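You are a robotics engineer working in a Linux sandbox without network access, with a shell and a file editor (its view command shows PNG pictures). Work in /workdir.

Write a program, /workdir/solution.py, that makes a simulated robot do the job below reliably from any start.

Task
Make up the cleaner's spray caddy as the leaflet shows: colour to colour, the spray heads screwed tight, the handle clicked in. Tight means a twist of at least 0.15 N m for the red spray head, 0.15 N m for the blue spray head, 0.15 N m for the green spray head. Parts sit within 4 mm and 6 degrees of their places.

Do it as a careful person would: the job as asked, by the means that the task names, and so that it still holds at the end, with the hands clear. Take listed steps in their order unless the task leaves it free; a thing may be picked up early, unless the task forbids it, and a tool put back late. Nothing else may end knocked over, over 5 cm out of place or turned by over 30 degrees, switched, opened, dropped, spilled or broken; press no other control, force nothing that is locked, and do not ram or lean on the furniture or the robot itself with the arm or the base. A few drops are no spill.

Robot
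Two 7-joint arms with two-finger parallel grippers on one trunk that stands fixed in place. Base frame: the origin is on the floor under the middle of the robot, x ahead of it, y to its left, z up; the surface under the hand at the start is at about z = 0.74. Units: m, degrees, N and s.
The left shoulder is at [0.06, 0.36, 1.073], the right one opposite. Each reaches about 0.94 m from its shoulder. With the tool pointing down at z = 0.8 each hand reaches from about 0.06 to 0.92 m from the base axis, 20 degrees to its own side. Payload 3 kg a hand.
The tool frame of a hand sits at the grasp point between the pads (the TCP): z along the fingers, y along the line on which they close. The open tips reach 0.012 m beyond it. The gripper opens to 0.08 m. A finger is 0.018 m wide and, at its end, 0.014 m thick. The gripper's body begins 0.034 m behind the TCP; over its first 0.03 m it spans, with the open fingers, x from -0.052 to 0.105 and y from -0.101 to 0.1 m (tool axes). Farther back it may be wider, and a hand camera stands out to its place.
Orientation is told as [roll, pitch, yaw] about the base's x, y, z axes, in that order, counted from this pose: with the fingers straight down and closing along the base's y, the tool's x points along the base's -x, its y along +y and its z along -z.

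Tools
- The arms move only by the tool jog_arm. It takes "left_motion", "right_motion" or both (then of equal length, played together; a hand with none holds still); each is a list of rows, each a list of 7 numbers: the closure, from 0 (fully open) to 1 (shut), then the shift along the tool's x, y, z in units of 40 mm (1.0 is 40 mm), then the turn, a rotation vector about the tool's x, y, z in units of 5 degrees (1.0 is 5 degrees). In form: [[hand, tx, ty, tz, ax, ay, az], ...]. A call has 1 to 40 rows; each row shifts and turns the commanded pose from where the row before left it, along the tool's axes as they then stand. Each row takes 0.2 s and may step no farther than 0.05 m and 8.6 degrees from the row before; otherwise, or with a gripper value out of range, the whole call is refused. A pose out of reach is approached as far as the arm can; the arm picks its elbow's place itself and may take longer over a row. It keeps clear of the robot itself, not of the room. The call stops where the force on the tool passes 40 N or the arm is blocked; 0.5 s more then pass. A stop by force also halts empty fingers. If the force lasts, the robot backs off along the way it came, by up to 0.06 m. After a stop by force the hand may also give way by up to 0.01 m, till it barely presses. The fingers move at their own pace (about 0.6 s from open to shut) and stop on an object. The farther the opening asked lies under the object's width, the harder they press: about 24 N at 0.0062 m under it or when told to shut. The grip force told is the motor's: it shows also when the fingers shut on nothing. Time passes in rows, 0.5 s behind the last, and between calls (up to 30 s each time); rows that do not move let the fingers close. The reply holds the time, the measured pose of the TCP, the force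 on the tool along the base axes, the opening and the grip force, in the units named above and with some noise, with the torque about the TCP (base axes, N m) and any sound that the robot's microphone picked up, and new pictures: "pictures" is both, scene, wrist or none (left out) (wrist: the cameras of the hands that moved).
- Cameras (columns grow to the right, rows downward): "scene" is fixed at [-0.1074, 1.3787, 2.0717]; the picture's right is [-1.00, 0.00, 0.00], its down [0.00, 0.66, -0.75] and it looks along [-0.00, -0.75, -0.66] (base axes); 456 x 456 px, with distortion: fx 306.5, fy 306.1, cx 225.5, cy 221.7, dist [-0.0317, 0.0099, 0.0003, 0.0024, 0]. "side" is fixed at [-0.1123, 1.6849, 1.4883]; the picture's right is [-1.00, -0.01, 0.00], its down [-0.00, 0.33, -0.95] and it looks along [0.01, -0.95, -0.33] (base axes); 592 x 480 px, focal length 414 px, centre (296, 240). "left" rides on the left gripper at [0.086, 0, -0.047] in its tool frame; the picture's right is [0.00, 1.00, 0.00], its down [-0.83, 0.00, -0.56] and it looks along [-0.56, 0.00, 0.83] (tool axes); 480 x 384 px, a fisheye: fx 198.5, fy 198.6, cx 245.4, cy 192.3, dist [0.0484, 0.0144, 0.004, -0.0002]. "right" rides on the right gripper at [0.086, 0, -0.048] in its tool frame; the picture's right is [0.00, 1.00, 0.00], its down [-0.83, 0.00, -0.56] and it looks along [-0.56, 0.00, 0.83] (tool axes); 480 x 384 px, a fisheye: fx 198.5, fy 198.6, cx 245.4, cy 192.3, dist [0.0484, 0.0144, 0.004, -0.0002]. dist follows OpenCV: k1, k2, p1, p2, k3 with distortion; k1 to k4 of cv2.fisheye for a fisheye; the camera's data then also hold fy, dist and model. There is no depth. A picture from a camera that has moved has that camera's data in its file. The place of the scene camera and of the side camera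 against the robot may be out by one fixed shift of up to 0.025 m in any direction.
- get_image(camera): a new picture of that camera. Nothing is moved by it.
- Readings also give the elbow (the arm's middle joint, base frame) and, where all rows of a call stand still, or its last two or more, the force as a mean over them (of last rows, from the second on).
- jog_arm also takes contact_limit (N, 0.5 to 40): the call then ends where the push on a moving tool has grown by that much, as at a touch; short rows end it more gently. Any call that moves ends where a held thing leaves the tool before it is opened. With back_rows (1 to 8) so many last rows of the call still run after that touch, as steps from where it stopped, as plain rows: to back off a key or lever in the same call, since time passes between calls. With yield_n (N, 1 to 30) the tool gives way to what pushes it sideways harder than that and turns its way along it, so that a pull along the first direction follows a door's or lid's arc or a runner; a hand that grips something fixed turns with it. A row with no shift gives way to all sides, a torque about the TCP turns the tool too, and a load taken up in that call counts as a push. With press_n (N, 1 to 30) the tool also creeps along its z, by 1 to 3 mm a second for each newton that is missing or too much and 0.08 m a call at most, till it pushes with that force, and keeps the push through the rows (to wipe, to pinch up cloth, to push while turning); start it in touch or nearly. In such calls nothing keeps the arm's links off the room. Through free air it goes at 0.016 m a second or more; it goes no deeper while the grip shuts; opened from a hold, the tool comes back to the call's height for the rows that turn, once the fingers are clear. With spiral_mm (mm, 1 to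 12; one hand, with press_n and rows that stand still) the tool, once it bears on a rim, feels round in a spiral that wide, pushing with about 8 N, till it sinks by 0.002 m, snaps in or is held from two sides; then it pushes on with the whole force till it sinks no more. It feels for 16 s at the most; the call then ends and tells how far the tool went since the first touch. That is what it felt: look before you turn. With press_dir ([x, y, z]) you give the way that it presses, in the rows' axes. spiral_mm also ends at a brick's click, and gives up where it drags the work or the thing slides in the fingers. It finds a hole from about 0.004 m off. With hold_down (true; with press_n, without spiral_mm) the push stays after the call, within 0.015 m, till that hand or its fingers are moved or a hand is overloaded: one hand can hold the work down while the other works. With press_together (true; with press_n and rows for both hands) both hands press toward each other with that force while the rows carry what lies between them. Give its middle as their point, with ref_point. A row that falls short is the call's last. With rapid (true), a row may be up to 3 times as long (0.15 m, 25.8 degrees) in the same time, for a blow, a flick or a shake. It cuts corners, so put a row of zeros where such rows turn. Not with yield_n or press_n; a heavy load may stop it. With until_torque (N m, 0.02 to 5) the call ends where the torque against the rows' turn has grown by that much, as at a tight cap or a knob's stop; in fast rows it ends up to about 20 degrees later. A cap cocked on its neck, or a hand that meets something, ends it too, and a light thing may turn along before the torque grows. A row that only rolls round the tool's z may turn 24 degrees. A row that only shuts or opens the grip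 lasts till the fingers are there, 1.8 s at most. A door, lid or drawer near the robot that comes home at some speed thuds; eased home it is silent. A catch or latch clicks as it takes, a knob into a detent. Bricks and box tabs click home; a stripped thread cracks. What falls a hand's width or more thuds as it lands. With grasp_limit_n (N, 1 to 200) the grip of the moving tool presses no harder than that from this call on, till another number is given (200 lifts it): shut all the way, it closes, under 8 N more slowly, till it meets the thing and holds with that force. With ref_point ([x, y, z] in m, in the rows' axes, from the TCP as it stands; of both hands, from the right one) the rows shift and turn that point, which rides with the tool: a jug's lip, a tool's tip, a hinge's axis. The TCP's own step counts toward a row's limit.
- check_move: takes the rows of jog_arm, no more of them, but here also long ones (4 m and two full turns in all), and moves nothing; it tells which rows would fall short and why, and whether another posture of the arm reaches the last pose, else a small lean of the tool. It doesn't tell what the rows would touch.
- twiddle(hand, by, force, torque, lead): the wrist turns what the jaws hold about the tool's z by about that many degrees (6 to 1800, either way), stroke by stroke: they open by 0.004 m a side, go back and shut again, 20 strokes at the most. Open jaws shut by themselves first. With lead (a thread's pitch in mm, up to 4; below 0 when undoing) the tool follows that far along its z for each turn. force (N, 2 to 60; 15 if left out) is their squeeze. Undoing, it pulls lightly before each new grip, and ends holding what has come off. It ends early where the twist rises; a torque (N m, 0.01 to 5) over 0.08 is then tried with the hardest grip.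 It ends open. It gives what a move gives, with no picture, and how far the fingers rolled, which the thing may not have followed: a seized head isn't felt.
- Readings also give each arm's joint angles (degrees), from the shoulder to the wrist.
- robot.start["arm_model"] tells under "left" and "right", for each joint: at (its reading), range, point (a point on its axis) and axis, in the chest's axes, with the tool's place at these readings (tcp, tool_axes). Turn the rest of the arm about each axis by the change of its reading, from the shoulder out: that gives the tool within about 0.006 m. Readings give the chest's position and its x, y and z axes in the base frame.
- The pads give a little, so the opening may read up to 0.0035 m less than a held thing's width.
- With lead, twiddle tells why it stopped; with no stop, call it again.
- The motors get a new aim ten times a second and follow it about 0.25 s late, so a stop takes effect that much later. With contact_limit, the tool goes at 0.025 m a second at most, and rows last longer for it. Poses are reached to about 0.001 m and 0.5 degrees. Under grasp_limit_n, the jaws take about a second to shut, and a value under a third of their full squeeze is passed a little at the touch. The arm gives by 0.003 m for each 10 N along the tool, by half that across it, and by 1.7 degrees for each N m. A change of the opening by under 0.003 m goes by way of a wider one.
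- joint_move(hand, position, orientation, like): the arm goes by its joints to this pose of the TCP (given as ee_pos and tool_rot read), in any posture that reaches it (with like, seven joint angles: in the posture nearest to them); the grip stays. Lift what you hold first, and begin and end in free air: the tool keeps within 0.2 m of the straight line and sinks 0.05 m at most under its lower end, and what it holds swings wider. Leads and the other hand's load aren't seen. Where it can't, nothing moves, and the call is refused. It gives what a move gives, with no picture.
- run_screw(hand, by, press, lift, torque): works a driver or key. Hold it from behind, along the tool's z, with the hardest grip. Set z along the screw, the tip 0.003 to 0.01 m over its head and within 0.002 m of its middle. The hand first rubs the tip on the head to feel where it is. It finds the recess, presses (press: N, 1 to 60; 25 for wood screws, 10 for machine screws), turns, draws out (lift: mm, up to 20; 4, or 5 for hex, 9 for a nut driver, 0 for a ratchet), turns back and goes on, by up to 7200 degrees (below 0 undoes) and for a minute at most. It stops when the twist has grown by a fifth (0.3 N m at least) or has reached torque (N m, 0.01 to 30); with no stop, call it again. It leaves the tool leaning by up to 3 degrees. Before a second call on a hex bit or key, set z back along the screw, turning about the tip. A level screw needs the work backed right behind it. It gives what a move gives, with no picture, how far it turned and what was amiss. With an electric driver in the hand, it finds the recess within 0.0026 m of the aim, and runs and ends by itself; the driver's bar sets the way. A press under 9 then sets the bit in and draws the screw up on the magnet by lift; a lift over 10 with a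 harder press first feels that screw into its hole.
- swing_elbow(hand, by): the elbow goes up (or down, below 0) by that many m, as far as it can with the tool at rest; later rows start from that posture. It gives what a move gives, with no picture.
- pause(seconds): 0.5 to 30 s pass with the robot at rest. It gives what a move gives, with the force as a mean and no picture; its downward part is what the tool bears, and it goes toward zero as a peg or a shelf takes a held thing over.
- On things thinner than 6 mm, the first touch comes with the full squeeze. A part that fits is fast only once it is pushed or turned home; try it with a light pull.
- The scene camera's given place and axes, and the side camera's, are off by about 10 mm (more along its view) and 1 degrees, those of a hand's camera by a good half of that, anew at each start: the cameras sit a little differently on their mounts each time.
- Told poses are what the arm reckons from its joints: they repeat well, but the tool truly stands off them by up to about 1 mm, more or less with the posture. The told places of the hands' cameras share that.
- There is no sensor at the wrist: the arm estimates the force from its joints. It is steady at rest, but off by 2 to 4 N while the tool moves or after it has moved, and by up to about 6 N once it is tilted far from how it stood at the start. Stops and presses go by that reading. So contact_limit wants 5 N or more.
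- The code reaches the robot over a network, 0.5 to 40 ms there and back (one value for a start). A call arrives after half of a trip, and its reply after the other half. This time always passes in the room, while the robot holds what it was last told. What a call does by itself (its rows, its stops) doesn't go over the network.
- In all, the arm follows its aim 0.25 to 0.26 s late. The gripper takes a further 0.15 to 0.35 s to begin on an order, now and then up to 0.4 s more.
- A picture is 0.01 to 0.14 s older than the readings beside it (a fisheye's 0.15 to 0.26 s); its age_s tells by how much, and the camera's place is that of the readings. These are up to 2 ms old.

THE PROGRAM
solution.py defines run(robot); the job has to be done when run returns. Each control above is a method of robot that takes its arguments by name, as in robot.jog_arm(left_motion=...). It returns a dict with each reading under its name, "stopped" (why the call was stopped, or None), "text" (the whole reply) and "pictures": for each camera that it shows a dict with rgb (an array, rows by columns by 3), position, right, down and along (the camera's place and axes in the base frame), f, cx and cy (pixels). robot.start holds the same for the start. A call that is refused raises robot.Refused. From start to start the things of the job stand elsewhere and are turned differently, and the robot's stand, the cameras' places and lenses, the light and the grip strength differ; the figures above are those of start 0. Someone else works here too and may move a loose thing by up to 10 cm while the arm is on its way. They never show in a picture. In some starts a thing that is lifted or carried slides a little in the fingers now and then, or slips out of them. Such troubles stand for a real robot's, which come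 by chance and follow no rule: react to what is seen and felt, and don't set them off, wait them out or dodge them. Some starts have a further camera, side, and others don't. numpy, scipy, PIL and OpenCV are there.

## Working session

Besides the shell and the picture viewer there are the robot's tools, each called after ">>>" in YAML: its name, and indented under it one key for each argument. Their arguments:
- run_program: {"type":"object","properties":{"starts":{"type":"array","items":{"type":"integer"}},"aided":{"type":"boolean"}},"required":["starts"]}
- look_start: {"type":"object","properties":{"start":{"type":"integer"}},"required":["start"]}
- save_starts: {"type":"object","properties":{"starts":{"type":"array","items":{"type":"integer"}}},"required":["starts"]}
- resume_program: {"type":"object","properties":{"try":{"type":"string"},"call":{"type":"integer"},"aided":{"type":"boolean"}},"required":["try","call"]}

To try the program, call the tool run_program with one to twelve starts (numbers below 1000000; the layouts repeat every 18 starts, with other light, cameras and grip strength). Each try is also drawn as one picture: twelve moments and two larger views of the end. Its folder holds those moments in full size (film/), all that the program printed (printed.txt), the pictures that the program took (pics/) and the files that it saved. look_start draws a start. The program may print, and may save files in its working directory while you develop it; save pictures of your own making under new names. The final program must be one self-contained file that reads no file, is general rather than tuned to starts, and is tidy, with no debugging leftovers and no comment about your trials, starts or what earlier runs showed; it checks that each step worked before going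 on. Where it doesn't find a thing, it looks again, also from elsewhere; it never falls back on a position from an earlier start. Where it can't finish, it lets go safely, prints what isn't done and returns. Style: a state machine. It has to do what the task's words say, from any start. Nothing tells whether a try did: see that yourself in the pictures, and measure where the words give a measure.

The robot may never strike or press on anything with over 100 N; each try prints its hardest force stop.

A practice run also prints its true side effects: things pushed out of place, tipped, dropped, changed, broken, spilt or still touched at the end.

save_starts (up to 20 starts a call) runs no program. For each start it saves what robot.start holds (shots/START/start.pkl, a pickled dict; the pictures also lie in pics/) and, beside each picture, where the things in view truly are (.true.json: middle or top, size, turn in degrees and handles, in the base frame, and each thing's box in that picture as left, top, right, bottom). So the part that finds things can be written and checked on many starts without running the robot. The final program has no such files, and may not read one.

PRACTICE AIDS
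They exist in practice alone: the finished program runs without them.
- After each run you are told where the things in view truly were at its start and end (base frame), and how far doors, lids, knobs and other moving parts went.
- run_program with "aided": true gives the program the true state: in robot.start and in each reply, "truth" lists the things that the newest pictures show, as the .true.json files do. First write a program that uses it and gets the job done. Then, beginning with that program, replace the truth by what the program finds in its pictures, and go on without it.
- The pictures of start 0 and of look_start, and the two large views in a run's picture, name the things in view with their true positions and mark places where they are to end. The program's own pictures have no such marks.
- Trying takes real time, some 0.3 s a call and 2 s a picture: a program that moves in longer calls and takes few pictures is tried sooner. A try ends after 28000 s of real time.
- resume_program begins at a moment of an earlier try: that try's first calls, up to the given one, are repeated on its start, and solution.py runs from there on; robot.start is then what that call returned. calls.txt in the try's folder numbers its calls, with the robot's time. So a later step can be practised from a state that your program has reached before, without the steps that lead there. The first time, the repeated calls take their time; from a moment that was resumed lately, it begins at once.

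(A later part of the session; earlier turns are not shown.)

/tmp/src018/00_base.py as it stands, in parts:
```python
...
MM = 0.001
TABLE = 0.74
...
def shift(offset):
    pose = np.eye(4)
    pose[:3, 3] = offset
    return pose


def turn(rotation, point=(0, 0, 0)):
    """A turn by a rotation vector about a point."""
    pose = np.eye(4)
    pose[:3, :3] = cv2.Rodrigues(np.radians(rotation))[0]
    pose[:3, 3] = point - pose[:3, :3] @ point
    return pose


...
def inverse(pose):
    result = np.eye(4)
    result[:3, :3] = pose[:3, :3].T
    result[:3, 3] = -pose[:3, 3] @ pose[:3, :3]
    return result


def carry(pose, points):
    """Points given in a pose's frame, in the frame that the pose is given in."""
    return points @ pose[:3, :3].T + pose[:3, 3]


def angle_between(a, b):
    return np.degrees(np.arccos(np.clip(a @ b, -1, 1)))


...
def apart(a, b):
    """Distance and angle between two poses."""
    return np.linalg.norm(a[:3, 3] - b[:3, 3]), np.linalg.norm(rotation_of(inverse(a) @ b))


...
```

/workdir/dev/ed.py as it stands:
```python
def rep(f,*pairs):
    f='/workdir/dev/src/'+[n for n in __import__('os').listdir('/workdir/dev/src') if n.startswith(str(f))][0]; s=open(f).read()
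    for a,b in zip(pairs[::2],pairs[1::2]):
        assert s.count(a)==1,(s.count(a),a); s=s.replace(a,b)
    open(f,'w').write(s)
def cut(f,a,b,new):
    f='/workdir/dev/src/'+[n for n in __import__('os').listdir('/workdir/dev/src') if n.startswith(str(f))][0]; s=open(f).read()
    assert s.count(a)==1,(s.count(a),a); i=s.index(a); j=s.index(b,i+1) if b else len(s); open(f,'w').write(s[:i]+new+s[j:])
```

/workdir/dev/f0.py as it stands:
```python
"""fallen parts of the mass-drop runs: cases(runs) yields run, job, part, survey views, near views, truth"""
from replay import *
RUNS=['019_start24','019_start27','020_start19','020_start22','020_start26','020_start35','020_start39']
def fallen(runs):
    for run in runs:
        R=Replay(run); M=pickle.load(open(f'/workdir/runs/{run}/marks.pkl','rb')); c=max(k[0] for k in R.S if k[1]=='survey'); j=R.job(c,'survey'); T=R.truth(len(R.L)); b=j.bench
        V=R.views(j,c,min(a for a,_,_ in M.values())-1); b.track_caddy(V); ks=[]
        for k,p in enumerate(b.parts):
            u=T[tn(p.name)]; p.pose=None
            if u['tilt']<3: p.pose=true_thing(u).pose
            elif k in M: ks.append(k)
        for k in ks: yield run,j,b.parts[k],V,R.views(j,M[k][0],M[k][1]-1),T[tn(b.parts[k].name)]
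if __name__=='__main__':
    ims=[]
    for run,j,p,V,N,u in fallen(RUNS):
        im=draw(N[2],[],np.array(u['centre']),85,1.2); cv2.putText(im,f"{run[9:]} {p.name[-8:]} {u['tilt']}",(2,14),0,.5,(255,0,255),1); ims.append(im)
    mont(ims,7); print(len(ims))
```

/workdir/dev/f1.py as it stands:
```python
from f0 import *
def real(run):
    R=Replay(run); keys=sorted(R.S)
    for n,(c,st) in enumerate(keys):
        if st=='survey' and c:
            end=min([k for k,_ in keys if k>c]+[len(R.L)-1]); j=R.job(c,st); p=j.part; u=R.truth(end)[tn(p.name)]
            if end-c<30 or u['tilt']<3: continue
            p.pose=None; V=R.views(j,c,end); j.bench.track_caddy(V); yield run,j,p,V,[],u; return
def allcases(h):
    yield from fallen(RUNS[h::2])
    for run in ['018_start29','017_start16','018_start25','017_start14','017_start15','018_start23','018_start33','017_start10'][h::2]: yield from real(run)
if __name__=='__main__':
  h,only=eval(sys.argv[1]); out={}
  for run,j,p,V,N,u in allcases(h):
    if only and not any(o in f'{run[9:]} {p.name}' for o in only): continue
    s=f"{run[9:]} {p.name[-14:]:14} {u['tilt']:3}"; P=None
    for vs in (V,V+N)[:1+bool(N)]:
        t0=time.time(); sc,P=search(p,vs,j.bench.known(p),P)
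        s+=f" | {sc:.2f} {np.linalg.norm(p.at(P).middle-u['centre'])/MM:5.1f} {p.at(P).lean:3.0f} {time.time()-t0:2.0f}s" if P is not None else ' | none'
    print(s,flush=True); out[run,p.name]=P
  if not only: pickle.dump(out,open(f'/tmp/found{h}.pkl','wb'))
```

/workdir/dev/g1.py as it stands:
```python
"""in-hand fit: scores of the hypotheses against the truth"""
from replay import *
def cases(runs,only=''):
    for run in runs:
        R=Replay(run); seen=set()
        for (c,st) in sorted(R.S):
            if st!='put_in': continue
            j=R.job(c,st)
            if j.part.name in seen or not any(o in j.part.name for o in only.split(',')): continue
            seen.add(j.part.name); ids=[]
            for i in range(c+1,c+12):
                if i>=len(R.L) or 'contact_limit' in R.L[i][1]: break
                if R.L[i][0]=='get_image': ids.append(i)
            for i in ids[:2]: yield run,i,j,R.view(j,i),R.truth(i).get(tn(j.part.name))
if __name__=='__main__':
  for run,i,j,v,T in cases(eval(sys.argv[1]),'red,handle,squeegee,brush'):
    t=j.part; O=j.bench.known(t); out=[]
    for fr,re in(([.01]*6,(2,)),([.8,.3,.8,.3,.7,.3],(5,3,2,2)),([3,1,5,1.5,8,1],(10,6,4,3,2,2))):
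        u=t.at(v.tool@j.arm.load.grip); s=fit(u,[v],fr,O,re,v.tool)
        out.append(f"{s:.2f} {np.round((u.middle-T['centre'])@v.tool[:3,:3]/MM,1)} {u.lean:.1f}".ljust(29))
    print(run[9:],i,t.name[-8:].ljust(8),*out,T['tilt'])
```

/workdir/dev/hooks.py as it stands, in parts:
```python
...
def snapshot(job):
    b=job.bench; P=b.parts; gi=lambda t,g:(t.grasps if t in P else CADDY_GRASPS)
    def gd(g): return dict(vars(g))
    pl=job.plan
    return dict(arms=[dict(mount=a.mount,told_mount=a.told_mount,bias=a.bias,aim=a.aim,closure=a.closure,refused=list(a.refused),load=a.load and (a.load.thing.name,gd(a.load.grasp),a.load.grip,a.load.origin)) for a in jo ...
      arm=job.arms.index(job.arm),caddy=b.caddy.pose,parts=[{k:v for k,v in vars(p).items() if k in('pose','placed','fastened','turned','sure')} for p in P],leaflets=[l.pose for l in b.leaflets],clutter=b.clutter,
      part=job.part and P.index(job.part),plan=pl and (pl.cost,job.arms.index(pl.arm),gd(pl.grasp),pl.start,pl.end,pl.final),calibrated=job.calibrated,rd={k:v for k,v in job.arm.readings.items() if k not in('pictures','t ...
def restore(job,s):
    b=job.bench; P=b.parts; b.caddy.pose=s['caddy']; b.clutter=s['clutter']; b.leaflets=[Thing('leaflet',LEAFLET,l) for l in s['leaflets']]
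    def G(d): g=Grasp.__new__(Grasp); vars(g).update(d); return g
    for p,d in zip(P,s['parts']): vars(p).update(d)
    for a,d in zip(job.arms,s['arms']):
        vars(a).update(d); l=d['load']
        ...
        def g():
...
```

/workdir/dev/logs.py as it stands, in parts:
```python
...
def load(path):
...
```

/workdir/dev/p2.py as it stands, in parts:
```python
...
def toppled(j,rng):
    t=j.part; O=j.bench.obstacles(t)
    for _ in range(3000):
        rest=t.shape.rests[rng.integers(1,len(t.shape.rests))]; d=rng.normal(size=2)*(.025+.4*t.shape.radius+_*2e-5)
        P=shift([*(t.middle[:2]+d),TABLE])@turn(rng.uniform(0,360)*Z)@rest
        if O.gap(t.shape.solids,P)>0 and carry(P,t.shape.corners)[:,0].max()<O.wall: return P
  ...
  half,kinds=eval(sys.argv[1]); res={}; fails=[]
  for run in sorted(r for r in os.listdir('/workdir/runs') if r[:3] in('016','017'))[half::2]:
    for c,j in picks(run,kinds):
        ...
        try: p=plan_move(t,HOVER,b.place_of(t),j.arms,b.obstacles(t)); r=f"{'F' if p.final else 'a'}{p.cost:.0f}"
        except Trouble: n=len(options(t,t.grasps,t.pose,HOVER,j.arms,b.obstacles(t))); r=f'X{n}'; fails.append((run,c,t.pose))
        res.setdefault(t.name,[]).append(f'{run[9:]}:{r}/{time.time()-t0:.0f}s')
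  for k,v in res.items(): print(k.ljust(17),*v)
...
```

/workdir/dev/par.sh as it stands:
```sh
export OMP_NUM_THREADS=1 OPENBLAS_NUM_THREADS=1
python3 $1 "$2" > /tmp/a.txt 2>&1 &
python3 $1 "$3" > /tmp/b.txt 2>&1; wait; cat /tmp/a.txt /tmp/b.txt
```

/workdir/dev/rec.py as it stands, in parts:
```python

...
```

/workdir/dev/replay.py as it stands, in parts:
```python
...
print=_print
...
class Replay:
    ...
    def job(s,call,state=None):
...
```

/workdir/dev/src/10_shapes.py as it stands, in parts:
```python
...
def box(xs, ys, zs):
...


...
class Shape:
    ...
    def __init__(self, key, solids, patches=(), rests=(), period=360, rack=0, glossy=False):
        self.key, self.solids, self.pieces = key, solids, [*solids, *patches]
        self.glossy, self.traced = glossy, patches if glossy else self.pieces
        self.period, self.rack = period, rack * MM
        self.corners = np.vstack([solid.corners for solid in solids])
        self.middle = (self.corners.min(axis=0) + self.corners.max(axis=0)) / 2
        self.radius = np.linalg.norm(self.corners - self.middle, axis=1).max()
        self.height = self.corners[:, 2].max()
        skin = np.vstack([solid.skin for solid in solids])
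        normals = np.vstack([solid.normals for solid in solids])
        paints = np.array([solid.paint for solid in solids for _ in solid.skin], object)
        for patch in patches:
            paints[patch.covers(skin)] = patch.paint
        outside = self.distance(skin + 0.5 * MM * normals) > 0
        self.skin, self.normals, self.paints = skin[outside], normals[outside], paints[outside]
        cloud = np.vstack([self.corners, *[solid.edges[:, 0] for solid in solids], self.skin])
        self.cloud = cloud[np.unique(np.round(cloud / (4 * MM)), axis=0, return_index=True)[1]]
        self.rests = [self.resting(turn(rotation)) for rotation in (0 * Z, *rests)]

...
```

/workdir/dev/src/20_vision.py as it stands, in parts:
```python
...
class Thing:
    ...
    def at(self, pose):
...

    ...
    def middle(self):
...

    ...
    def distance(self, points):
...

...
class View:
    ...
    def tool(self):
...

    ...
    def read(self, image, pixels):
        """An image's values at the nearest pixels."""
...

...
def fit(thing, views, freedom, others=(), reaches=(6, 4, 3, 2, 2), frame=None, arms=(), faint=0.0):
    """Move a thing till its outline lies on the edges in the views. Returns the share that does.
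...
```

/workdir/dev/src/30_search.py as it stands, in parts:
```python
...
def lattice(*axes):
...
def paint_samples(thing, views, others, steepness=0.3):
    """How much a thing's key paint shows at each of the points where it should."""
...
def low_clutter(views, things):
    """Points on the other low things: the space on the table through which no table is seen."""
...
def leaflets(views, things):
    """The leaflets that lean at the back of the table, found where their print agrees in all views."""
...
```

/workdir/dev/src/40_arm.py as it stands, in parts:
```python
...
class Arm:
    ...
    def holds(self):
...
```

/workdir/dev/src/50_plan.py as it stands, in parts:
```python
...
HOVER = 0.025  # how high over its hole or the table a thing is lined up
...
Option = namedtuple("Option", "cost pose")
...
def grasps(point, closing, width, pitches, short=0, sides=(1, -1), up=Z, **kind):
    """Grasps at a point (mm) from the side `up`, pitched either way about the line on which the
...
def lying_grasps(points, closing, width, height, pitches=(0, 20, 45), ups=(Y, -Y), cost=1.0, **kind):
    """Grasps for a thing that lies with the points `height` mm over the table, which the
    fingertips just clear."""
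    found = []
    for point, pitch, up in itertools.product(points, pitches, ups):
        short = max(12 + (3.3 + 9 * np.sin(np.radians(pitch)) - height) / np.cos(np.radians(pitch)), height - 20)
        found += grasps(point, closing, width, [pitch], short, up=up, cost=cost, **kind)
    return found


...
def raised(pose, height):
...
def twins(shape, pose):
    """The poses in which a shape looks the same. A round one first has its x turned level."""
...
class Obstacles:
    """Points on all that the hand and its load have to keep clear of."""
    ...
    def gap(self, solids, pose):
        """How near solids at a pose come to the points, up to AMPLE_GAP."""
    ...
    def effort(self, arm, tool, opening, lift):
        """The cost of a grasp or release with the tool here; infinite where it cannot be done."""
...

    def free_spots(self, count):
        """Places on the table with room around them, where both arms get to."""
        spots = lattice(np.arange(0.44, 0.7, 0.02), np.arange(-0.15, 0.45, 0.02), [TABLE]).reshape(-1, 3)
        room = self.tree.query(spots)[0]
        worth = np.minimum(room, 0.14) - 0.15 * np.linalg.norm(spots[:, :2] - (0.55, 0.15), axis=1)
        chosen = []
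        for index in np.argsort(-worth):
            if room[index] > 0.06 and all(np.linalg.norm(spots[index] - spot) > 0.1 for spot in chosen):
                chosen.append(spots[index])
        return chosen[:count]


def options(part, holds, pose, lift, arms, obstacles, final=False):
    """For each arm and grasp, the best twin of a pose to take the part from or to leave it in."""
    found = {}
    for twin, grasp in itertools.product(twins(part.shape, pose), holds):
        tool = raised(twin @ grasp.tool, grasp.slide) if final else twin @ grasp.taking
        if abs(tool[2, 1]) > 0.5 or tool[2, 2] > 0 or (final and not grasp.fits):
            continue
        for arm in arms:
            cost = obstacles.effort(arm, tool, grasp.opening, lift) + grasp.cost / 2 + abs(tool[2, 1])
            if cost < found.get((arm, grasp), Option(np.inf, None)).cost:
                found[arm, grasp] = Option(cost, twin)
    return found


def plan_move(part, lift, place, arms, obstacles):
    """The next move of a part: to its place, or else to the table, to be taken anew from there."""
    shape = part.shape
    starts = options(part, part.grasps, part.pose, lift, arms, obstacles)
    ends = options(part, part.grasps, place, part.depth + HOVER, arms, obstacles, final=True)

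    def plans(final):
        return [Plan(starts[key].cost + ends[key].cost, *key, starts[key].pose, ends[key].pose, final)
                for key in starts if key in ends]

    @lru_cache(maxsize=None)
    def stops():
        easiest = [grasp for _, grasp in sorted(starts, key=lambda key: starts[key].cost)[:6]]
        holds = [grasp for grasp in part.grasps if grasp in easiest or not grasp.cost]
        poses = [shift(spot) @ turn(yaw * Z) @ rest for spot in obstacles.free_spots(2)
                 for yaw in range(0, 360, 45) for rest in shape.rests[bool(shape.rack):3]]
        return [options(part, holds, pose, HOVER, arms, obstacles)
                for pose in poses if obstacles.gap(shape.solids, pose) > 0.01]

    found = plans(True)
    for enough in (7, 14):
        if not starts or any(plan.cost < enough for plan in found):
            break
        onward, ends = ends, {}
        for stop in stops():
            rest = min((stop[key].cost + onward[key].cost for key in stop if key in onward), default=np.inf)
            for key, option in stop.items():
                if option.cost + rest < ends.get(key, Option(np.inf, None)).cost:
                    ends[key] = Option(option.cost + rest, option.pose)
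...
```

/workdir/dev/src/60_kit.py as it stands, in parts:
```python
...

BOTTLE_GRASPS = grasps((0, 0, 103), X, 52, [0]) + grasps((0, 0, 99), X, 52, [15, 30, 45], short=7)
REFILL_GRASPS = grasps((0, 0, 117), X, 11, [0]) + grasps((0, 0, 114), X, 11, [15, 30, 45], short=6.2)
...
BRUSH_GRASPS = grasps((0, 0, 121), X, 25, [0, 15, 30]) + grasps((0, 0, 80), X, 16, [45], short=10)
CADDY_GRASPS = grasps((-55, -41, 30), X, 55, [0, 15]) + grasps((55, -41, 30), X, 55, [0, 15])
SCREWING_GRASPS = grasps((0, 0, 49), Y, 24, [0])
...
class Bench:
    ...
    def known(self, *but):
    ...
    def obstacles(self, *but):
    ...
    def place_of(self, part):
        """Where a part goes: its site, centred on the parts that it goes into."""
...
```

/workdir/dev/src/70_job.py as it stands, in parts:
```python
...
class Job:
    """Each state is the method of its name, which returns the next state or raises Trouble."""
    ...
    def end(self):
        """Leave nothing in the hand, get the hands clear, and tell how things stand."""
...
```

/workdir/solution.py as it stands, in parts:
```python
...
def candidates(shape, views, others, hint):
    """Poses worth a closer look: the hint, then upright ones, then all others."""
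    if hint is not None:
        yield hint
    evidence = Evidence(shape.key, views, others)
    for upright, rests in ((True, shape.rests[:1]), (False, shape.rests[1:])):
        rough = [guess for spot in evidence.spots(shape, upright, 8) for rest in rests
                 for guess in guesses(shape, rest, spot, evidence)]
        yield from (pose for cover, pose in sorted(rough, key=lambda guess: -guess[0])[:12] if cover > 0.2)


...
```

```bash
cd /workdir/dev; export OMP_NUM_THREADS=1 OPENBLAS_NUM_THREADS=1; python3 - <<'E'
from ed import *
cut(60,'BOTTLE_GRASPS =','CADDY_GRASPS =','''BOTTLE_GRASPS = [
    *grasps((0, 0, 103), X, 52, [0]),
    *grasps((0, 0, 99), X, 52, [15, 30, 45], short=7),
    *lying_grasps([(0, 0, z) for z in (30, 60, 90)], X, 52, 26, ups=[Y])]
REFILL_GRASPS = [
    *grasps((0, 0, 117), X, 11, [0]),
    *grasps((0, 0, 114), X, 11, [15, 30, 45], short=6.2),
    *lying_grasps([(0, 0, 78)], X, 17, 10.5, ups=[Y]),
    *lying_grasps([(0, 0, 113)], X, 11, 13.5, ups=[Y], pitches=[0], cost=2),
    *lying_grasps([(0, 0, 20), (0, 0, 45)], X, 6, 5.5, ups=[Y], pitches=[0, 20], cost=5)]
HEAD_GRASPS = [
    *grasps((0, 0, 49), Y, 24, [0, 15, 30, 40], sides=[1]),
    *grasps((0, 0, 49), Y, 24, [0, 15, 30, 40], sides=[-1], cost=1.5),
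    # by the body, where there is little room
    *(grasp for x, skew in itertools.product((-10, 12, 32), (0, -20, 20, -35, 35))
      for grasp in grasps((x, 0, 50), Y, 24, [0, 20, 35, 45, 52], cost=1 + abs(skew) / 10,
                          play=16 + 0.6 * abs(skew), skew=skew, fits=False)),
    *grasps((-10, 0, 47), Y, 24, [70, 90, 110], cost=1, fits=False),
    # from end to end, which can stand a lying head up
    *grasps((14, 0, 47), X, 74, [0, 30, 48, 67, 82, 97], short=8, fits=False),
    *grasps((14, 0, 47), X, 74, [15, 38, 43, 112, 120, 128, 136], short=8, cost=0.5, fits=False),
    # by the collar, or from top to bottom, as it lies
    *(grasp for angle in (-10, 0, 10)
      for grasp in grasps((0, 0, 4), carry(turn(angle * Z), X), 33, [97, 112, 120, 128, 136],
                          short=5, cost=1.5, play=9, fits=False)),
    *grasps((0, 0, 8), Y, 33, [90, 120, 150, 180], cost=1.5, play=10, fits=False),
    *lying_grasps([(0, 0, 29)], Z, 58, 14, cost=2, fits=False)]
HANDLE_GRASPS = [
    *(grasp for x in (-45, 45) for grasp in grasps((x, 0, 136), Y, 17.5, [0, 15, 30])),
    *(grasp for x in (-55, 55) for grasp in grasps((x, 0, 90), X, 14, [45], short=14)),
    *grasps((0, 0, 136), Y, 17.5, [0, 30], cost=2, fits=False),
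    *lying_grasps(box((-55, 55), [0], (30, 65, 100)), X, 14, 8),
    *lying_grasps(box((-28, 0, 28), [0], [134]), Z, 20, 9)]
SQUEEGEE_GRASPS = [
    *(grasp for x in (-42, -25, 0, 25, 42)
      for grasp in grasps((x, 0, 97), Y, 8.5, [0, 8, 15, 30], short=5, cost=abs(x) / 60)),
    *(grasp for x in (-42, -15, 15, 42)
      for grasp in grasps((x, 0, 100), Y, 8.5, [0, 15], short=6, cost=3, slide=18)),
    *grasps((0, 0, 62), X, 22, [45], short=17),
    *lying_grasps(box([0], [0], (15, 35, 55, 76)), X, 22, 5.6),
    *lying_grasps(box((-40, -24, 24, 40), [0], [100.5]), Z, 23, 5, pitches=[0], cost=3)]
BRUSH_GRASPS = [
    *grasps((0, 0, 121), X, 25, [0, 15, 30]),
    *grasps((0, 0, 70), X, 16, [45], short=12),
    *lying_grasps(box([0], [0], (20, 45, 72)), X, 16, 8.5, ups=[Y]),
    *lying_grasps([(0, 0, 119)], X, 25, 13, ups=[Y], pitches=[0, 20], cost=3)]
''')
rep(50,'''        found += grasps(point, closing, width, [pitch], short, up=up, cost=cost, **kind)
''','''        found += grasps(point, closing, width, [pitch], short, up=up, cost=cost, play=10, **kind)
''','abs(tool[2, 1]) > 0.5 or','abs(tool[2, 1]) > (0.72 if part.shape.period else 0.3) or',
'''def plan_move(''','''def plan_rest(arm, obstacles):
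    """Where on the table an arm can best leave its load, else where it took it from."""
    thing, grasp, grip, origin = arm.load
    found = [Option(obstacles.effort(arm, twin @ inverse(grip), grasp.opening, HOVER) - twin[2, 2], twin)
             for pose in obstacles.resting_places(thing.shape) for twin in twins(thing.shape, pose)]
    return min([Option(np.inf, origin), *found], key=lambda option: option.cost).pose


def plan_move(''','''        poses = [shift(spot) @ turn(yaw * Z) @ rest for spot in obstacles.free_spots(2)
                 for yaw in range(0, 360, 45) for rest in shape.rests[bool(shape.rack):3]]
        return [options(part, holds, pose, HOVER, arms, obstacles)
                for pose in poses if obstacles.gap(shape.solids, pose) > 0.01]
''','''        return [options(part, holds, pose, HOVER, arms, obstacles)
                for pose in obstacles.resting_places(part.shape)]
''','''    shape = part.shape
    starts =''','''    starts =''')
cut(50,'    def free_spots(','def options(','''    def resting_places(self, shape):
        """Poses in which a shape can be left on the table, with room around it, where both arms get to."""
        spots = lattice(np.arange(0.44, 0.7, 0.02), np.arange(-0.15, 0.45, 0.02), [TABLE]).reshape(-1, 3)
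        room = self.tree.query(spots)[0]
        worth = np.minimum(room, 0.14) - 0.15 * np.linalg.norm(spots[:, :2] - (0.55, 0.15), axis=1)
        chosen = []
        for index in np.argsort(-worth):
            if room[index] > 0.06 and all(np.linalg.norm(spots[index] - spot) > 0.1 for spot in chosen):
                chosen.append(spots[index])
        upright = [(yaw, shape.rests[0]) for yaw in range(0, shape.period or 1, 45) if shape.stands]
        lying = list(itertools.product(range(0, 360, 45), shape.rests[1:3]))
        poses = [shift(spot) @ turn(yaw * Z) @ rest for spot in chosen[:2] for yaw, rest in upright + lying]
        return [pose for pose in poses if self.gap(shape.solids, pose) > 0.01]


''')
rep(10,'''        self.height = self.corners[:, 2].max()
''','''        self.height = self.corners[:, 2].max()
        self.stands = np.ptp(self.corners[self.corners[:, 2] < MM, :2], axis=0).min() > 7 * MM
''')
E
cat > f3.py <<'E'
"""benches of the fallen cases -> /tmp/cases{h}.pkl"""
from f1 import *
h=int(sys.argv[1]); F=pickle.load(open(f'/tmp/found{h}.pkl','rb')); out=[]
for run,j,p,V,N,u in allcases(h):
    b=j.bench
    for q in b.parts: q.pose=F.get((run,q.name),q.pose)
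    b.leaflets=leaflets(V+N,b.known()); b.clutter=low_clutter(V+N,b.known()+b.leaflets); j.part=p; s=snapshot(j)
    for q,d in zip(b.parts,s['parts']):
        if q is not p and N and ((run,q.name) in F or q.pose is not None and b.caddy.distance(q.pose[:3,3])<.06): d['pose']=None
    out.append((run,s))
pickle.dump(out,open(f'/tmp/cases{h}.pkl','wb'))
E
cat > f4.py <<'E'
from replay import *
def cases(h):
    for run,s in pickle.load(open(f'/tmp/cases{h}.pkl','rb')):
        class R: start={**s['rd'],'pictures':{c:dict(position=0*X,right=X,down=Y,along=Z) for c in('left','right')}}
        j=Job(R); restore(j,s); j.bench.place_of=lambda p,b=j.bench: b.caddy.pose@p.site; yield run,j
def gname(g): return f"w{g.width/MM:.0f}@{np.round(g.tool[:3,3]/MM).astype(int).tolist()}"
if __name__=='__main__':
  for run,j in cases(sys.argv[1]):
    b,t=j.bench,j.part; s=f'{run[9:]} {t.name[-12:]:12} {t.lean:3.0f}'; t0=time.time()
    for _ in range(5):
        try: p=plan_move(t,HOVER,b.place_of(t),j.arms,b.obstacles(t))
        except Trouble: s+=f' X{len(options(t,t.grasps,t.pose,HOVER,j.arms,b.obstacles(t)))}'; break
        s+=f" | {p.cost:.0f} {gname(p.grasp)} {angle_between((p.start@p.grasp.tool)[:3,2],-Z):.0f}>{angle_between((p.end@p.grasp.tool)[:3,2],-Z):.0f}"; t.pose=p.end
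        if p.final: break
    print(s,f'{time.time()-t0:.0f}s',flush=True)
E
timeout 280 sh par.sh f3.py 0 1; timeout 290 sh par.sh f4.py 0 1
```

```text
24 red refill   114 | 17 w6@[0, 12, 41] 14>26 | 6 w11@[0, 4, 118] 40>45 3s
19 green refill  89 | 6 w11@[0, 4, 118] 44>45 1s
19 squeegee      14 | 2 w8@[0, 0, 102] 14>0 1s
26 red refill    84 X0 1s
26 blue refill   90 | 4 w11@[0, -3, 119] 60>30 1s
26 e spray head  74 | 12 w24@[-10, 0, 50] 22>52 | 2 w24@[0, 0, 49] 0>0 2s
39 green bottle  63 | 4 w52@[0, -3, 105] 33>30 0s
39 blue refill   84 | 6 w11@[0, 4, 118] 39>45 1s
39 green refill 120 | 13 w17@[0, 7, 75] 10>26 | 6 w11@[0, -4, 118] 40>45 3s
39 squeegee      90 X0 1s
29 handle        88 | 13 w14@[55, 7, 30] 2>1 | 6 w14@[55, 10, 100] 44>45 4s
25 squeegee      83 X0 1s
15 n spray head  97 X0 0s
33 e spray head 180 X17 2s
27 handle        93 | 5 w14@[-55, -10, 100] 48>45 1s
27 squeegee      90 X0 1s
22 red bottle    90 | 4 w52@[0, 5, 104] 45>45 0s
22 red refill    83 | 5 w11@[0, -4, 118] 38>45 1s
22 green refill  85 X0 1s
22 d spray head  51 | 3 w24@[0, 0, 49] 36>15 0s
22 n spray head 180 X0 0s
22 handle        89 | 16 w20@[-25, 9, 134] 37>20 | 7 w14@[55, 10, 100] 44>45 | 1 w18@[-45, 0, 136] 0>0 4s
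22 squeegee      71 X0 1s
35 blue refill   84 | 6 w11@[0, 4, 118] 39>45 1s
35 green refill  85 | 7 w17@[0, 8, 86] 42>45 2s
35 d spray head 109 | 11 w74@[14, -8, 46] 12>0 | 8 w74@[14, -6, 52] 49>48 | 1 w24@[0, 0, 49] 0>0 5s
35 n spray head 180 | 16 w33@[0, -4, 2] 60>23 | 8 w74@[14, -6, 52] 49>48 | 2 w24@[0, 0, 49] 0>0 5s
35 squeegee      90 X0 1s
35 brush         66 | 4 w16@[0, 8, 78] 24>45 1s
16 squeegee      91 | 18 w23@[40, -10, 100] 2>0 | 8 w22@[0, -12, 74] 45>45 5s
23 e spray head  97 | 11 w74@[14, -8, 46] 0>0 | 8 w74@[14, -6, 52] 49>48 | 2 w24@[0, 0, 49] 0>0 5s
```

```bash
cd /workdir/dev; export OMP_NUM_THREADS=1 OPENBLAS_NUM_THREADS=1; python3 - <<'E'
from ed import *
rep(50,'key=lambda key: starts[key].cost)[:6]]','key=lambda key: starts[key].cost)[:20]]','shape.rests[1:3]))','shape.rests[1:]))','for enough in (7, 14):','for enough in (7, 14, np.inf):')
s=open('p2.py').read()
s=s.replace("rng.integers(1,len(t.shape.rests))","rng.integers(1-('head' in t.name),len(t.shape.rests))").replace("if r[:3] in('016','017')","if r[:3] in('018','017')").replace("r=f'X{n}';","r=f'X{n}t{t.lean:.0f}';").replace("{r}/{time.time()-t0:.0f}s","{r}")
open('p2.py','w').write(s)
E
timeout 570 sh par.sh p2.py "0,(0,6,7,8,9)" "1,(0,6,7,8,9)"
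```

```text
red bottle        1:a8 14:F4 16:F6 3:a11 6:F5 8:X0t90 18:F8 21:a9 25:a7 30:F6 32:F4 34:F6
red spray head    1:X0t97 14:X1t180 16:a11 3:a14 6:X9t180 8:F2 18:F4 21:a14 25:a13 30:a14 32:X5t180 34:a11
blue spray head   1:a13 16:X0t97 3:F2 6:a8 8:a14 18:a15 21:a9 25:a12 30:a15 32:F4 34:F3
green spray head  1:a12 16:X3t180 3:a15 6:F3 8:a15 18:a12 21:a13 25:a14 30:X0t180 32:X0t180 34:F5
handle            1:a15 16:F6 3:a9 6:a15 8:a15 18:a14 21:a8 25:a15 32:F8 34:F7
red bottle        10:a7 15:a6 17:a7 4:a7 7:a7 9:a8 20:a8 23:F4 29:a8 31:a8 33:a7 46:a7
red spray head    10:a16 15:a9 17:a11 4:X6t180 7:a13 9:a16 20:a11 23:X10t180 29:X2t180 31:a8 33:a9 46:a16
blue spray head   10:a11 15:X0t97 17:a11 4:X0t97 7:a12 9:a9 23:a15 29:a15 31:F4 33:F5 46:a15
green spray head  10:X2t180 15:X0t180 17:X0t97 4:a13 7:a18 9:X0t97 23:F3 29:X0t97 31:F3 33:X0t97 46:a4
handle            17:a15 4:a15 7:a8 9:a14 23:a14 29:a14 31:a8 33:a8 46:F7
```

```bash
cd /workdir/dev; export OMP_NUM_THREADS=1 OPENBLAS_NUM_THREADS=1; cat > p3.py <<'E'
from replay import *
for run,c,P in pickle.load(open(f'/tmp/fails{sys.argv[1]}.pkl','rb')):
    j=Replay(run).job(c,'pick'); t=j.part; b=j.bench; t.pose=P; O=b.obstacles(t); S=options(t,t.grasps,P,HOVER,j.arms,O)
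    print(run[9:],t.name[-8:],round(t.lean),t.middle[:2],'leaf',[round(Obstacles([l]).gap(t.shape.solids,P)/MM) for l in b.leaflets],'gap',round(O.gap(t.shape.solids,P)/MM),sorted({(round(g.width/MM),round(angle_between(g.tool[:3,2],-Z)),'XY'[int(abs(g.tool[1,1])>.7)]) for a,g in S}))
E
sh par.sh p3.py 0 1
```

```text
1 ray head 97 [0.72 0.44] leaf [25] gap 5 []
14 ray head 180 [0.75 0.41] leaf [25, 25] gap 12 [(33, 136, 'X')]
16 ray head 97 [ 0.78 -0.03] leaf [25] gap 25 []
16 ray head 180 [0.76 0.38] leaf [25] gap 12 [(33, 150, 'Y'), (33, 180, 'Y')]
6 ray head 180 [0.72 0.38] leaf [25, 25] gap 20 [(33, 136, 'X'), (33, 150, 'Y'), (33, 180, 'Y')]
8 d bottle 90 [ 0.86 -0.06] leaf [25, 25] gap 5 []
30 ray head 180 [0.99 0.36] leaf [25, 25] gap 25 []
32 ray head 180 [0.76 0.41] leaf [25] gap 12 [(33, 136, 'X'), (33, 180, 'Y')]
32 ray head 180 [0.9  0.37] leaf [25] gap 25 []
10 ray head 180 [0.61 0.42] leaf [25] gap 1 [(33, 180, 'Y')]
15 ray head 97 [0.87 0.27] leaf [25, 25] gap 1 []
15 ray head 180 [0.83 0.15] leaf [25, 25] gap 6 []
17 ray head 97 [ 0.81 -0.08] leaf [3] gap 3 []
4 ray head 180 [0.74 0.11] leaf [25, 25] gap 8 [(33, 150, 'Y'), (33, 180, 'Y')]
4 ray head 97 [0.91 0.27] leaf [25, 25] gap 25 []
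9 ray head 97 [0.69 0.19] leaf [25, 25] gap 5 []
23 ray head 180 [0.57 0.25] leaf [25, 25] gap 9 [(33, 150, 'Y'), (33, 180, 'Y')]
29 ray head 180 [0.78 0.42] leaf [25, 25] gap 2 [(33, 150, 'Y')]
29 ray head 97 [0.96 0.3 ] leaf [25, 25] gap 9 []
33 ray head 97 [0.86 0.15] leaf [25, 25] gap 0 []
```

```bash
cd /workdir/dev; export OMP_NUM_THREADS=1 OPENBLAS_NUM_THREADS=1; python3 - <<'E'
from ed import *
rep(50,'if grasp in easiest or not grasp.cost]','if grasp in easiest or grasp.cost < 1]')
E
cat > g11.py <<'E'
"""in-hand hypotheses: raw scores of plain / best slide / best swing against the truth"""
from g1 import *
import os
for run,i,j,v,T in cases(sorted(r for r in os.listdir('/workdir/runs') if r[:3] in('018','017'))[int(sys.argv[1])::2]):
    t=j.part; O=j.bench.known(t); g=j.arm.load.grip
    if not T or not j.arm.holds() or 'bottle' in t.name: continue
    def att(drop,sw,fr,re):
        u=t.at(raised(v.tool@turn(sw*Y)@g,-drop*MM)); s=fit(u,[v],fr,O,re,v.tool); sm=paint_samples(u,[v],O,.52)
        return round(s*(sum(sm)+20)/(len(sm)+20),2),round(np.linalg.norm(u.middle-T['centre'])/MM,1),round(apart(u.pose@inverse(g),v.tool)[0]/MM)
    F=[att(d,0,[1,.3,1+(d>0),.6,.5,.8],(7,5,3,2,2)) for d in range(0,17,4)]; p=F[0]; s=max(F[1:]); w=None
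    if max(p[0],s[0]-.08)<.7: w=max(att(d,a,[3,.5,4,1,5,.8],(12,8,5,3,2,2)) for d in(1,10,19) for a in(0,-7,7,-15,15,-25,25))
    if p[1]>2.5 or s[0]>p[0]+.05 and s[2]>1 or w: print(run[9:],i,t.name[-8:],*[tuple(map(float,x)) for x in(p,s,w) if x],flush=True)
E
timeout 570 sh par.sh g11.py 0 1
```

```text
1 172 n refill (0.68, 0.9, 0.0) (0.66, 1.8, 1.0) (0.74, 0.8, 1.0)
1 174 n refill (0.65, 0.9, 0.0) (0.64, 2.4, 1.0) (0.71, 1.0, 1.0)
1 450 squeegee (0.69, 0.3, 0.0) (0.57, 2.2, 2.0) (0.73, 2.1, 2.0)
1 475 brush (0.58, 0.9, 0.0) (0.64, 2.4, 1.0) (0.68, 4.5, 4.0)
14 171 n refill (0.83, 3.0, 1.0) (0.85, 1.0, 2.0)
14 173 n refill (0.87, 3.3, 1.0) (0.86, 1.5, 2.0)
16 123 d refill (0.67, 0.7, 0.0) (0.63, 1.5, 2.0) (0.82, 0.3, 1.0)
16 125 d refill (0.64, 0.6, 0.0) (0.61, 1.7, 2.0) (0.61, 1.2, 1.0)
16 147 e refill (0.66, 1.4, 1.0) (0.47, 3.9, 3.0) (0.71, 0.7, 1.0)
16 149 e refill (0.63, 1.6, 1.0) (0.49, 4.3, 3.0) (0.74, 1.3, 1.0)
16 171 n refill (0.63, 0.4, 0.0) (0.61, 2.3, 2.0) (0.74, 0.4, 0.0)
16 173 n refill (0.51, 0.6, 0.0) (0.54, 3.1, 3.0) (0.52, 8.3, 8.0)
16 315 ray head (0.54, 0.5, 0.0) (0.47, 2.7, 3.0) (0.54, 0.6, 1.0)
16 317 ray head (0.54, 0.9, 0.0) (0.46, 1.8, 3.0) (0.54, 1.3, 0.0)
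16 575 squeegee (0.59, 0.9, 1.0) (0.46, 3.6, 4.0) (0.62, 2.4, 3.0)
16 577 squeegee (0.58, 0.3, 0.0) (0.43, 3.8, 4.0) (0.58, 2.7, 3.0)
6 295 ray head (0.16, 25.6, 0.0) (0.4, 17.2, 12.0) (0.89, 1.2, 17.0)
6 298 ray head (0.17, 25.6, 0.0) (0.31, 17.5, 8.0) (0.85, 1.8, 16.0)
6 679 brush (0.38, 12.6, 0.0) (0.9, 1.5, 11.0)
6 681 brush (0.41, 11.7, 0.0) (0.88, 0.8, 11.0)
21 150 e refill (0.65, 0.8, 0.0) (0.67, 0.9, 1.0) (0.73, 2.8, 4.0)
21 428 squeegee (0.58, 3.7, 0.0) (0.63, 3.1, 5.0) (0.73, 1.2, 1.0)
21 430 squeegee (0.62, 3.7, 0.0) (0.6, 2.5, 5.0) (0.74, 1.2, 1.0)
25 515 squeegee (0.55, 0.4, 0.0) (0.53, 4.2, 4.0) (0.73, 10.6, 9.0)
25 519 squeegee (0.59, 0.5, 0.0) (0.48, 4.1, 4.0) (0.69, 13.4, 9.0)
30 530 ray head (0.22, 29.2, 0.0) (0.43, 15.9, 16.0) (0.9, 1.1, 23.0)
30 533 ray head (0.26, 28.9, 0.0) (0.34, 25.1, 4.0) (0.91, 0.9, 22.0)
32 365 ray head (0.78, 0.5, 0.0) (0.85, 3.1, 4.0)
34 340 ray head (0.61, 0.8, 0.0) (0.61, 2.2, 2.0) (0.61, 0.4, 1.0)
34 342 ray head (0.6, 1.3, 0.0) (0.59, 2.5, 3.0) (0.59, 1.8, 1.0)
34 540 squeegee (0.64, 0.2, 0.0) (0.6, 3.7, 4.0) (0.65, 0.9, 1.0)
34 542 squeegee (0.67, 0.9, 0.0) (0.58, 4.1, 4.0) (0.68, 1.0, 1.0)
15 167 e refill (0.78, 5.3, 2.0) (0.89, 2.1, 4.0)
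15 169 e refill (0.76, 4.8, 2.0) (0.86, 1.0, 5.0)
15 392 ray head (0.0, 577.7, 0.0) (0.0, 575.9, 4.0) (0.0, 588.0, 1.0)
15 394 ray head (0.0, 488.1, 0.0) (0.0, 486.0, 4.0) (0.0, 497.1, 1.0)
7 599 squeegee (0.6, 1.2, 0.0) (0.41, 3.8, 4.0) (0.72, 10.5, 11.0)
7 601 squeegee (0.58, 1.5, 0.0) (0.48, 3.4, 4.0) (0.72, 10.0, 10.0)
9 442 handle (0.66, 1.4, 0.0) (0.77, 4.1, 4.0) (0.77, 6.1, 2.0)
23 464 ray head (0.0, 470.5, 0.0) (0.0, 468.4, 4.0) (0.0, 478.8, 1.0)
23 466 ray head (0.0, 362.4, 0.0) (0.0, 359.7, 4.0) (0.0, 371.3, 1.0)
29 170 n refill (0.61, 1.4, 0.0) (0.56, 0.8, 2.0) (0.61, 3.9, 4.0)
29 172 n refill (0.6, 1.6, 0.0) (0.6, 1.0, 1.0) (0.68, 1.1, 1.0)
29 196 ray head (0.06, 27.8, 0.0) (0.24, 17.4, 12.0) (0.86, 1.5, 21.0)
29 199 ray head (0.05, 27.9, 0.0) (0.41, 11.8, 16.0) (0.85, 1.1, 22.0)
29 534 handle (0.03, 353.4, 0.0) (0.01, 351.1, 4.0) (0.02, 352.8, 1.0)
29 536 handle (0.0, 376.5, 0.0) (0.0, 374.6, 4.0) (0.0, 394.2, 1.0)
33 310 ray head (0.0, 515.9, 0.0) (0.0, 514.2, 3.0) (0.0, 520.9, 2.0)
33 312 ray head (0.0, 560.4, 0.0) (0.0, 558.5, 5.0) (0.0, 567.2, 1.0)
33 579 squeegee (0.59, 1.1, 0.0) (0.5, 3.0, 4.0) (0.61, 10.9, 9.0)
33 581 squeegee (0.6, 0.9, 0.0) (0.57, 3.3, 4.0) (0.64, 3.4, 4.0)
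```

```bash
cd /workdir; wc -l dev/src/*.py; ls dev
```

```text
  100 dev/src/00_base.py
  239 dev/src/10_shapes.py
  308 dev/src/20_vision.py
  320 dev/src/30_search.py
  225 dev/src/40_arm.py
  212 dev/src/50_plan.py
  227 dev/src/60_kit.py
  412 dev/src/70_job.py
 2043 total
ba.py
build.py
c1.py
c2.py
cal10.npy
cam.py
d1.py
d2.py
d3.py
d4.py
d5.py
dr.py
e1.py
e2.py
e3.py
e4.py
e5.py
e6.py
e7.py
e8.py
e9.py
ed.py
env.py
f0.py
f1.py
f2.py
f3.py
f4.py
g1.py
g10.py
g11.py
g2.py
g3.py
g4.py
g5.py
g6.py
g7.py
g8.py
g9.py
hooks.py
hop.py
k1.py
k2.py
k3.py
k4.py
k5.py
k6.py
l1.py
l2.py
layouts.py
logs.py
mont.py
p1.py
p2.py
p3.py
p4.py
p5.py
par.sh
rec.py
replay.py
s1.py
shapefit.py
sl.py
src
st.py
t1.py
t2.py
t3.py
t4.py
t5.py
t6.py
t7.py
t8.py
t9.py
truth.py
tx.py
x1.py
xlib.py
xlib2.py
```

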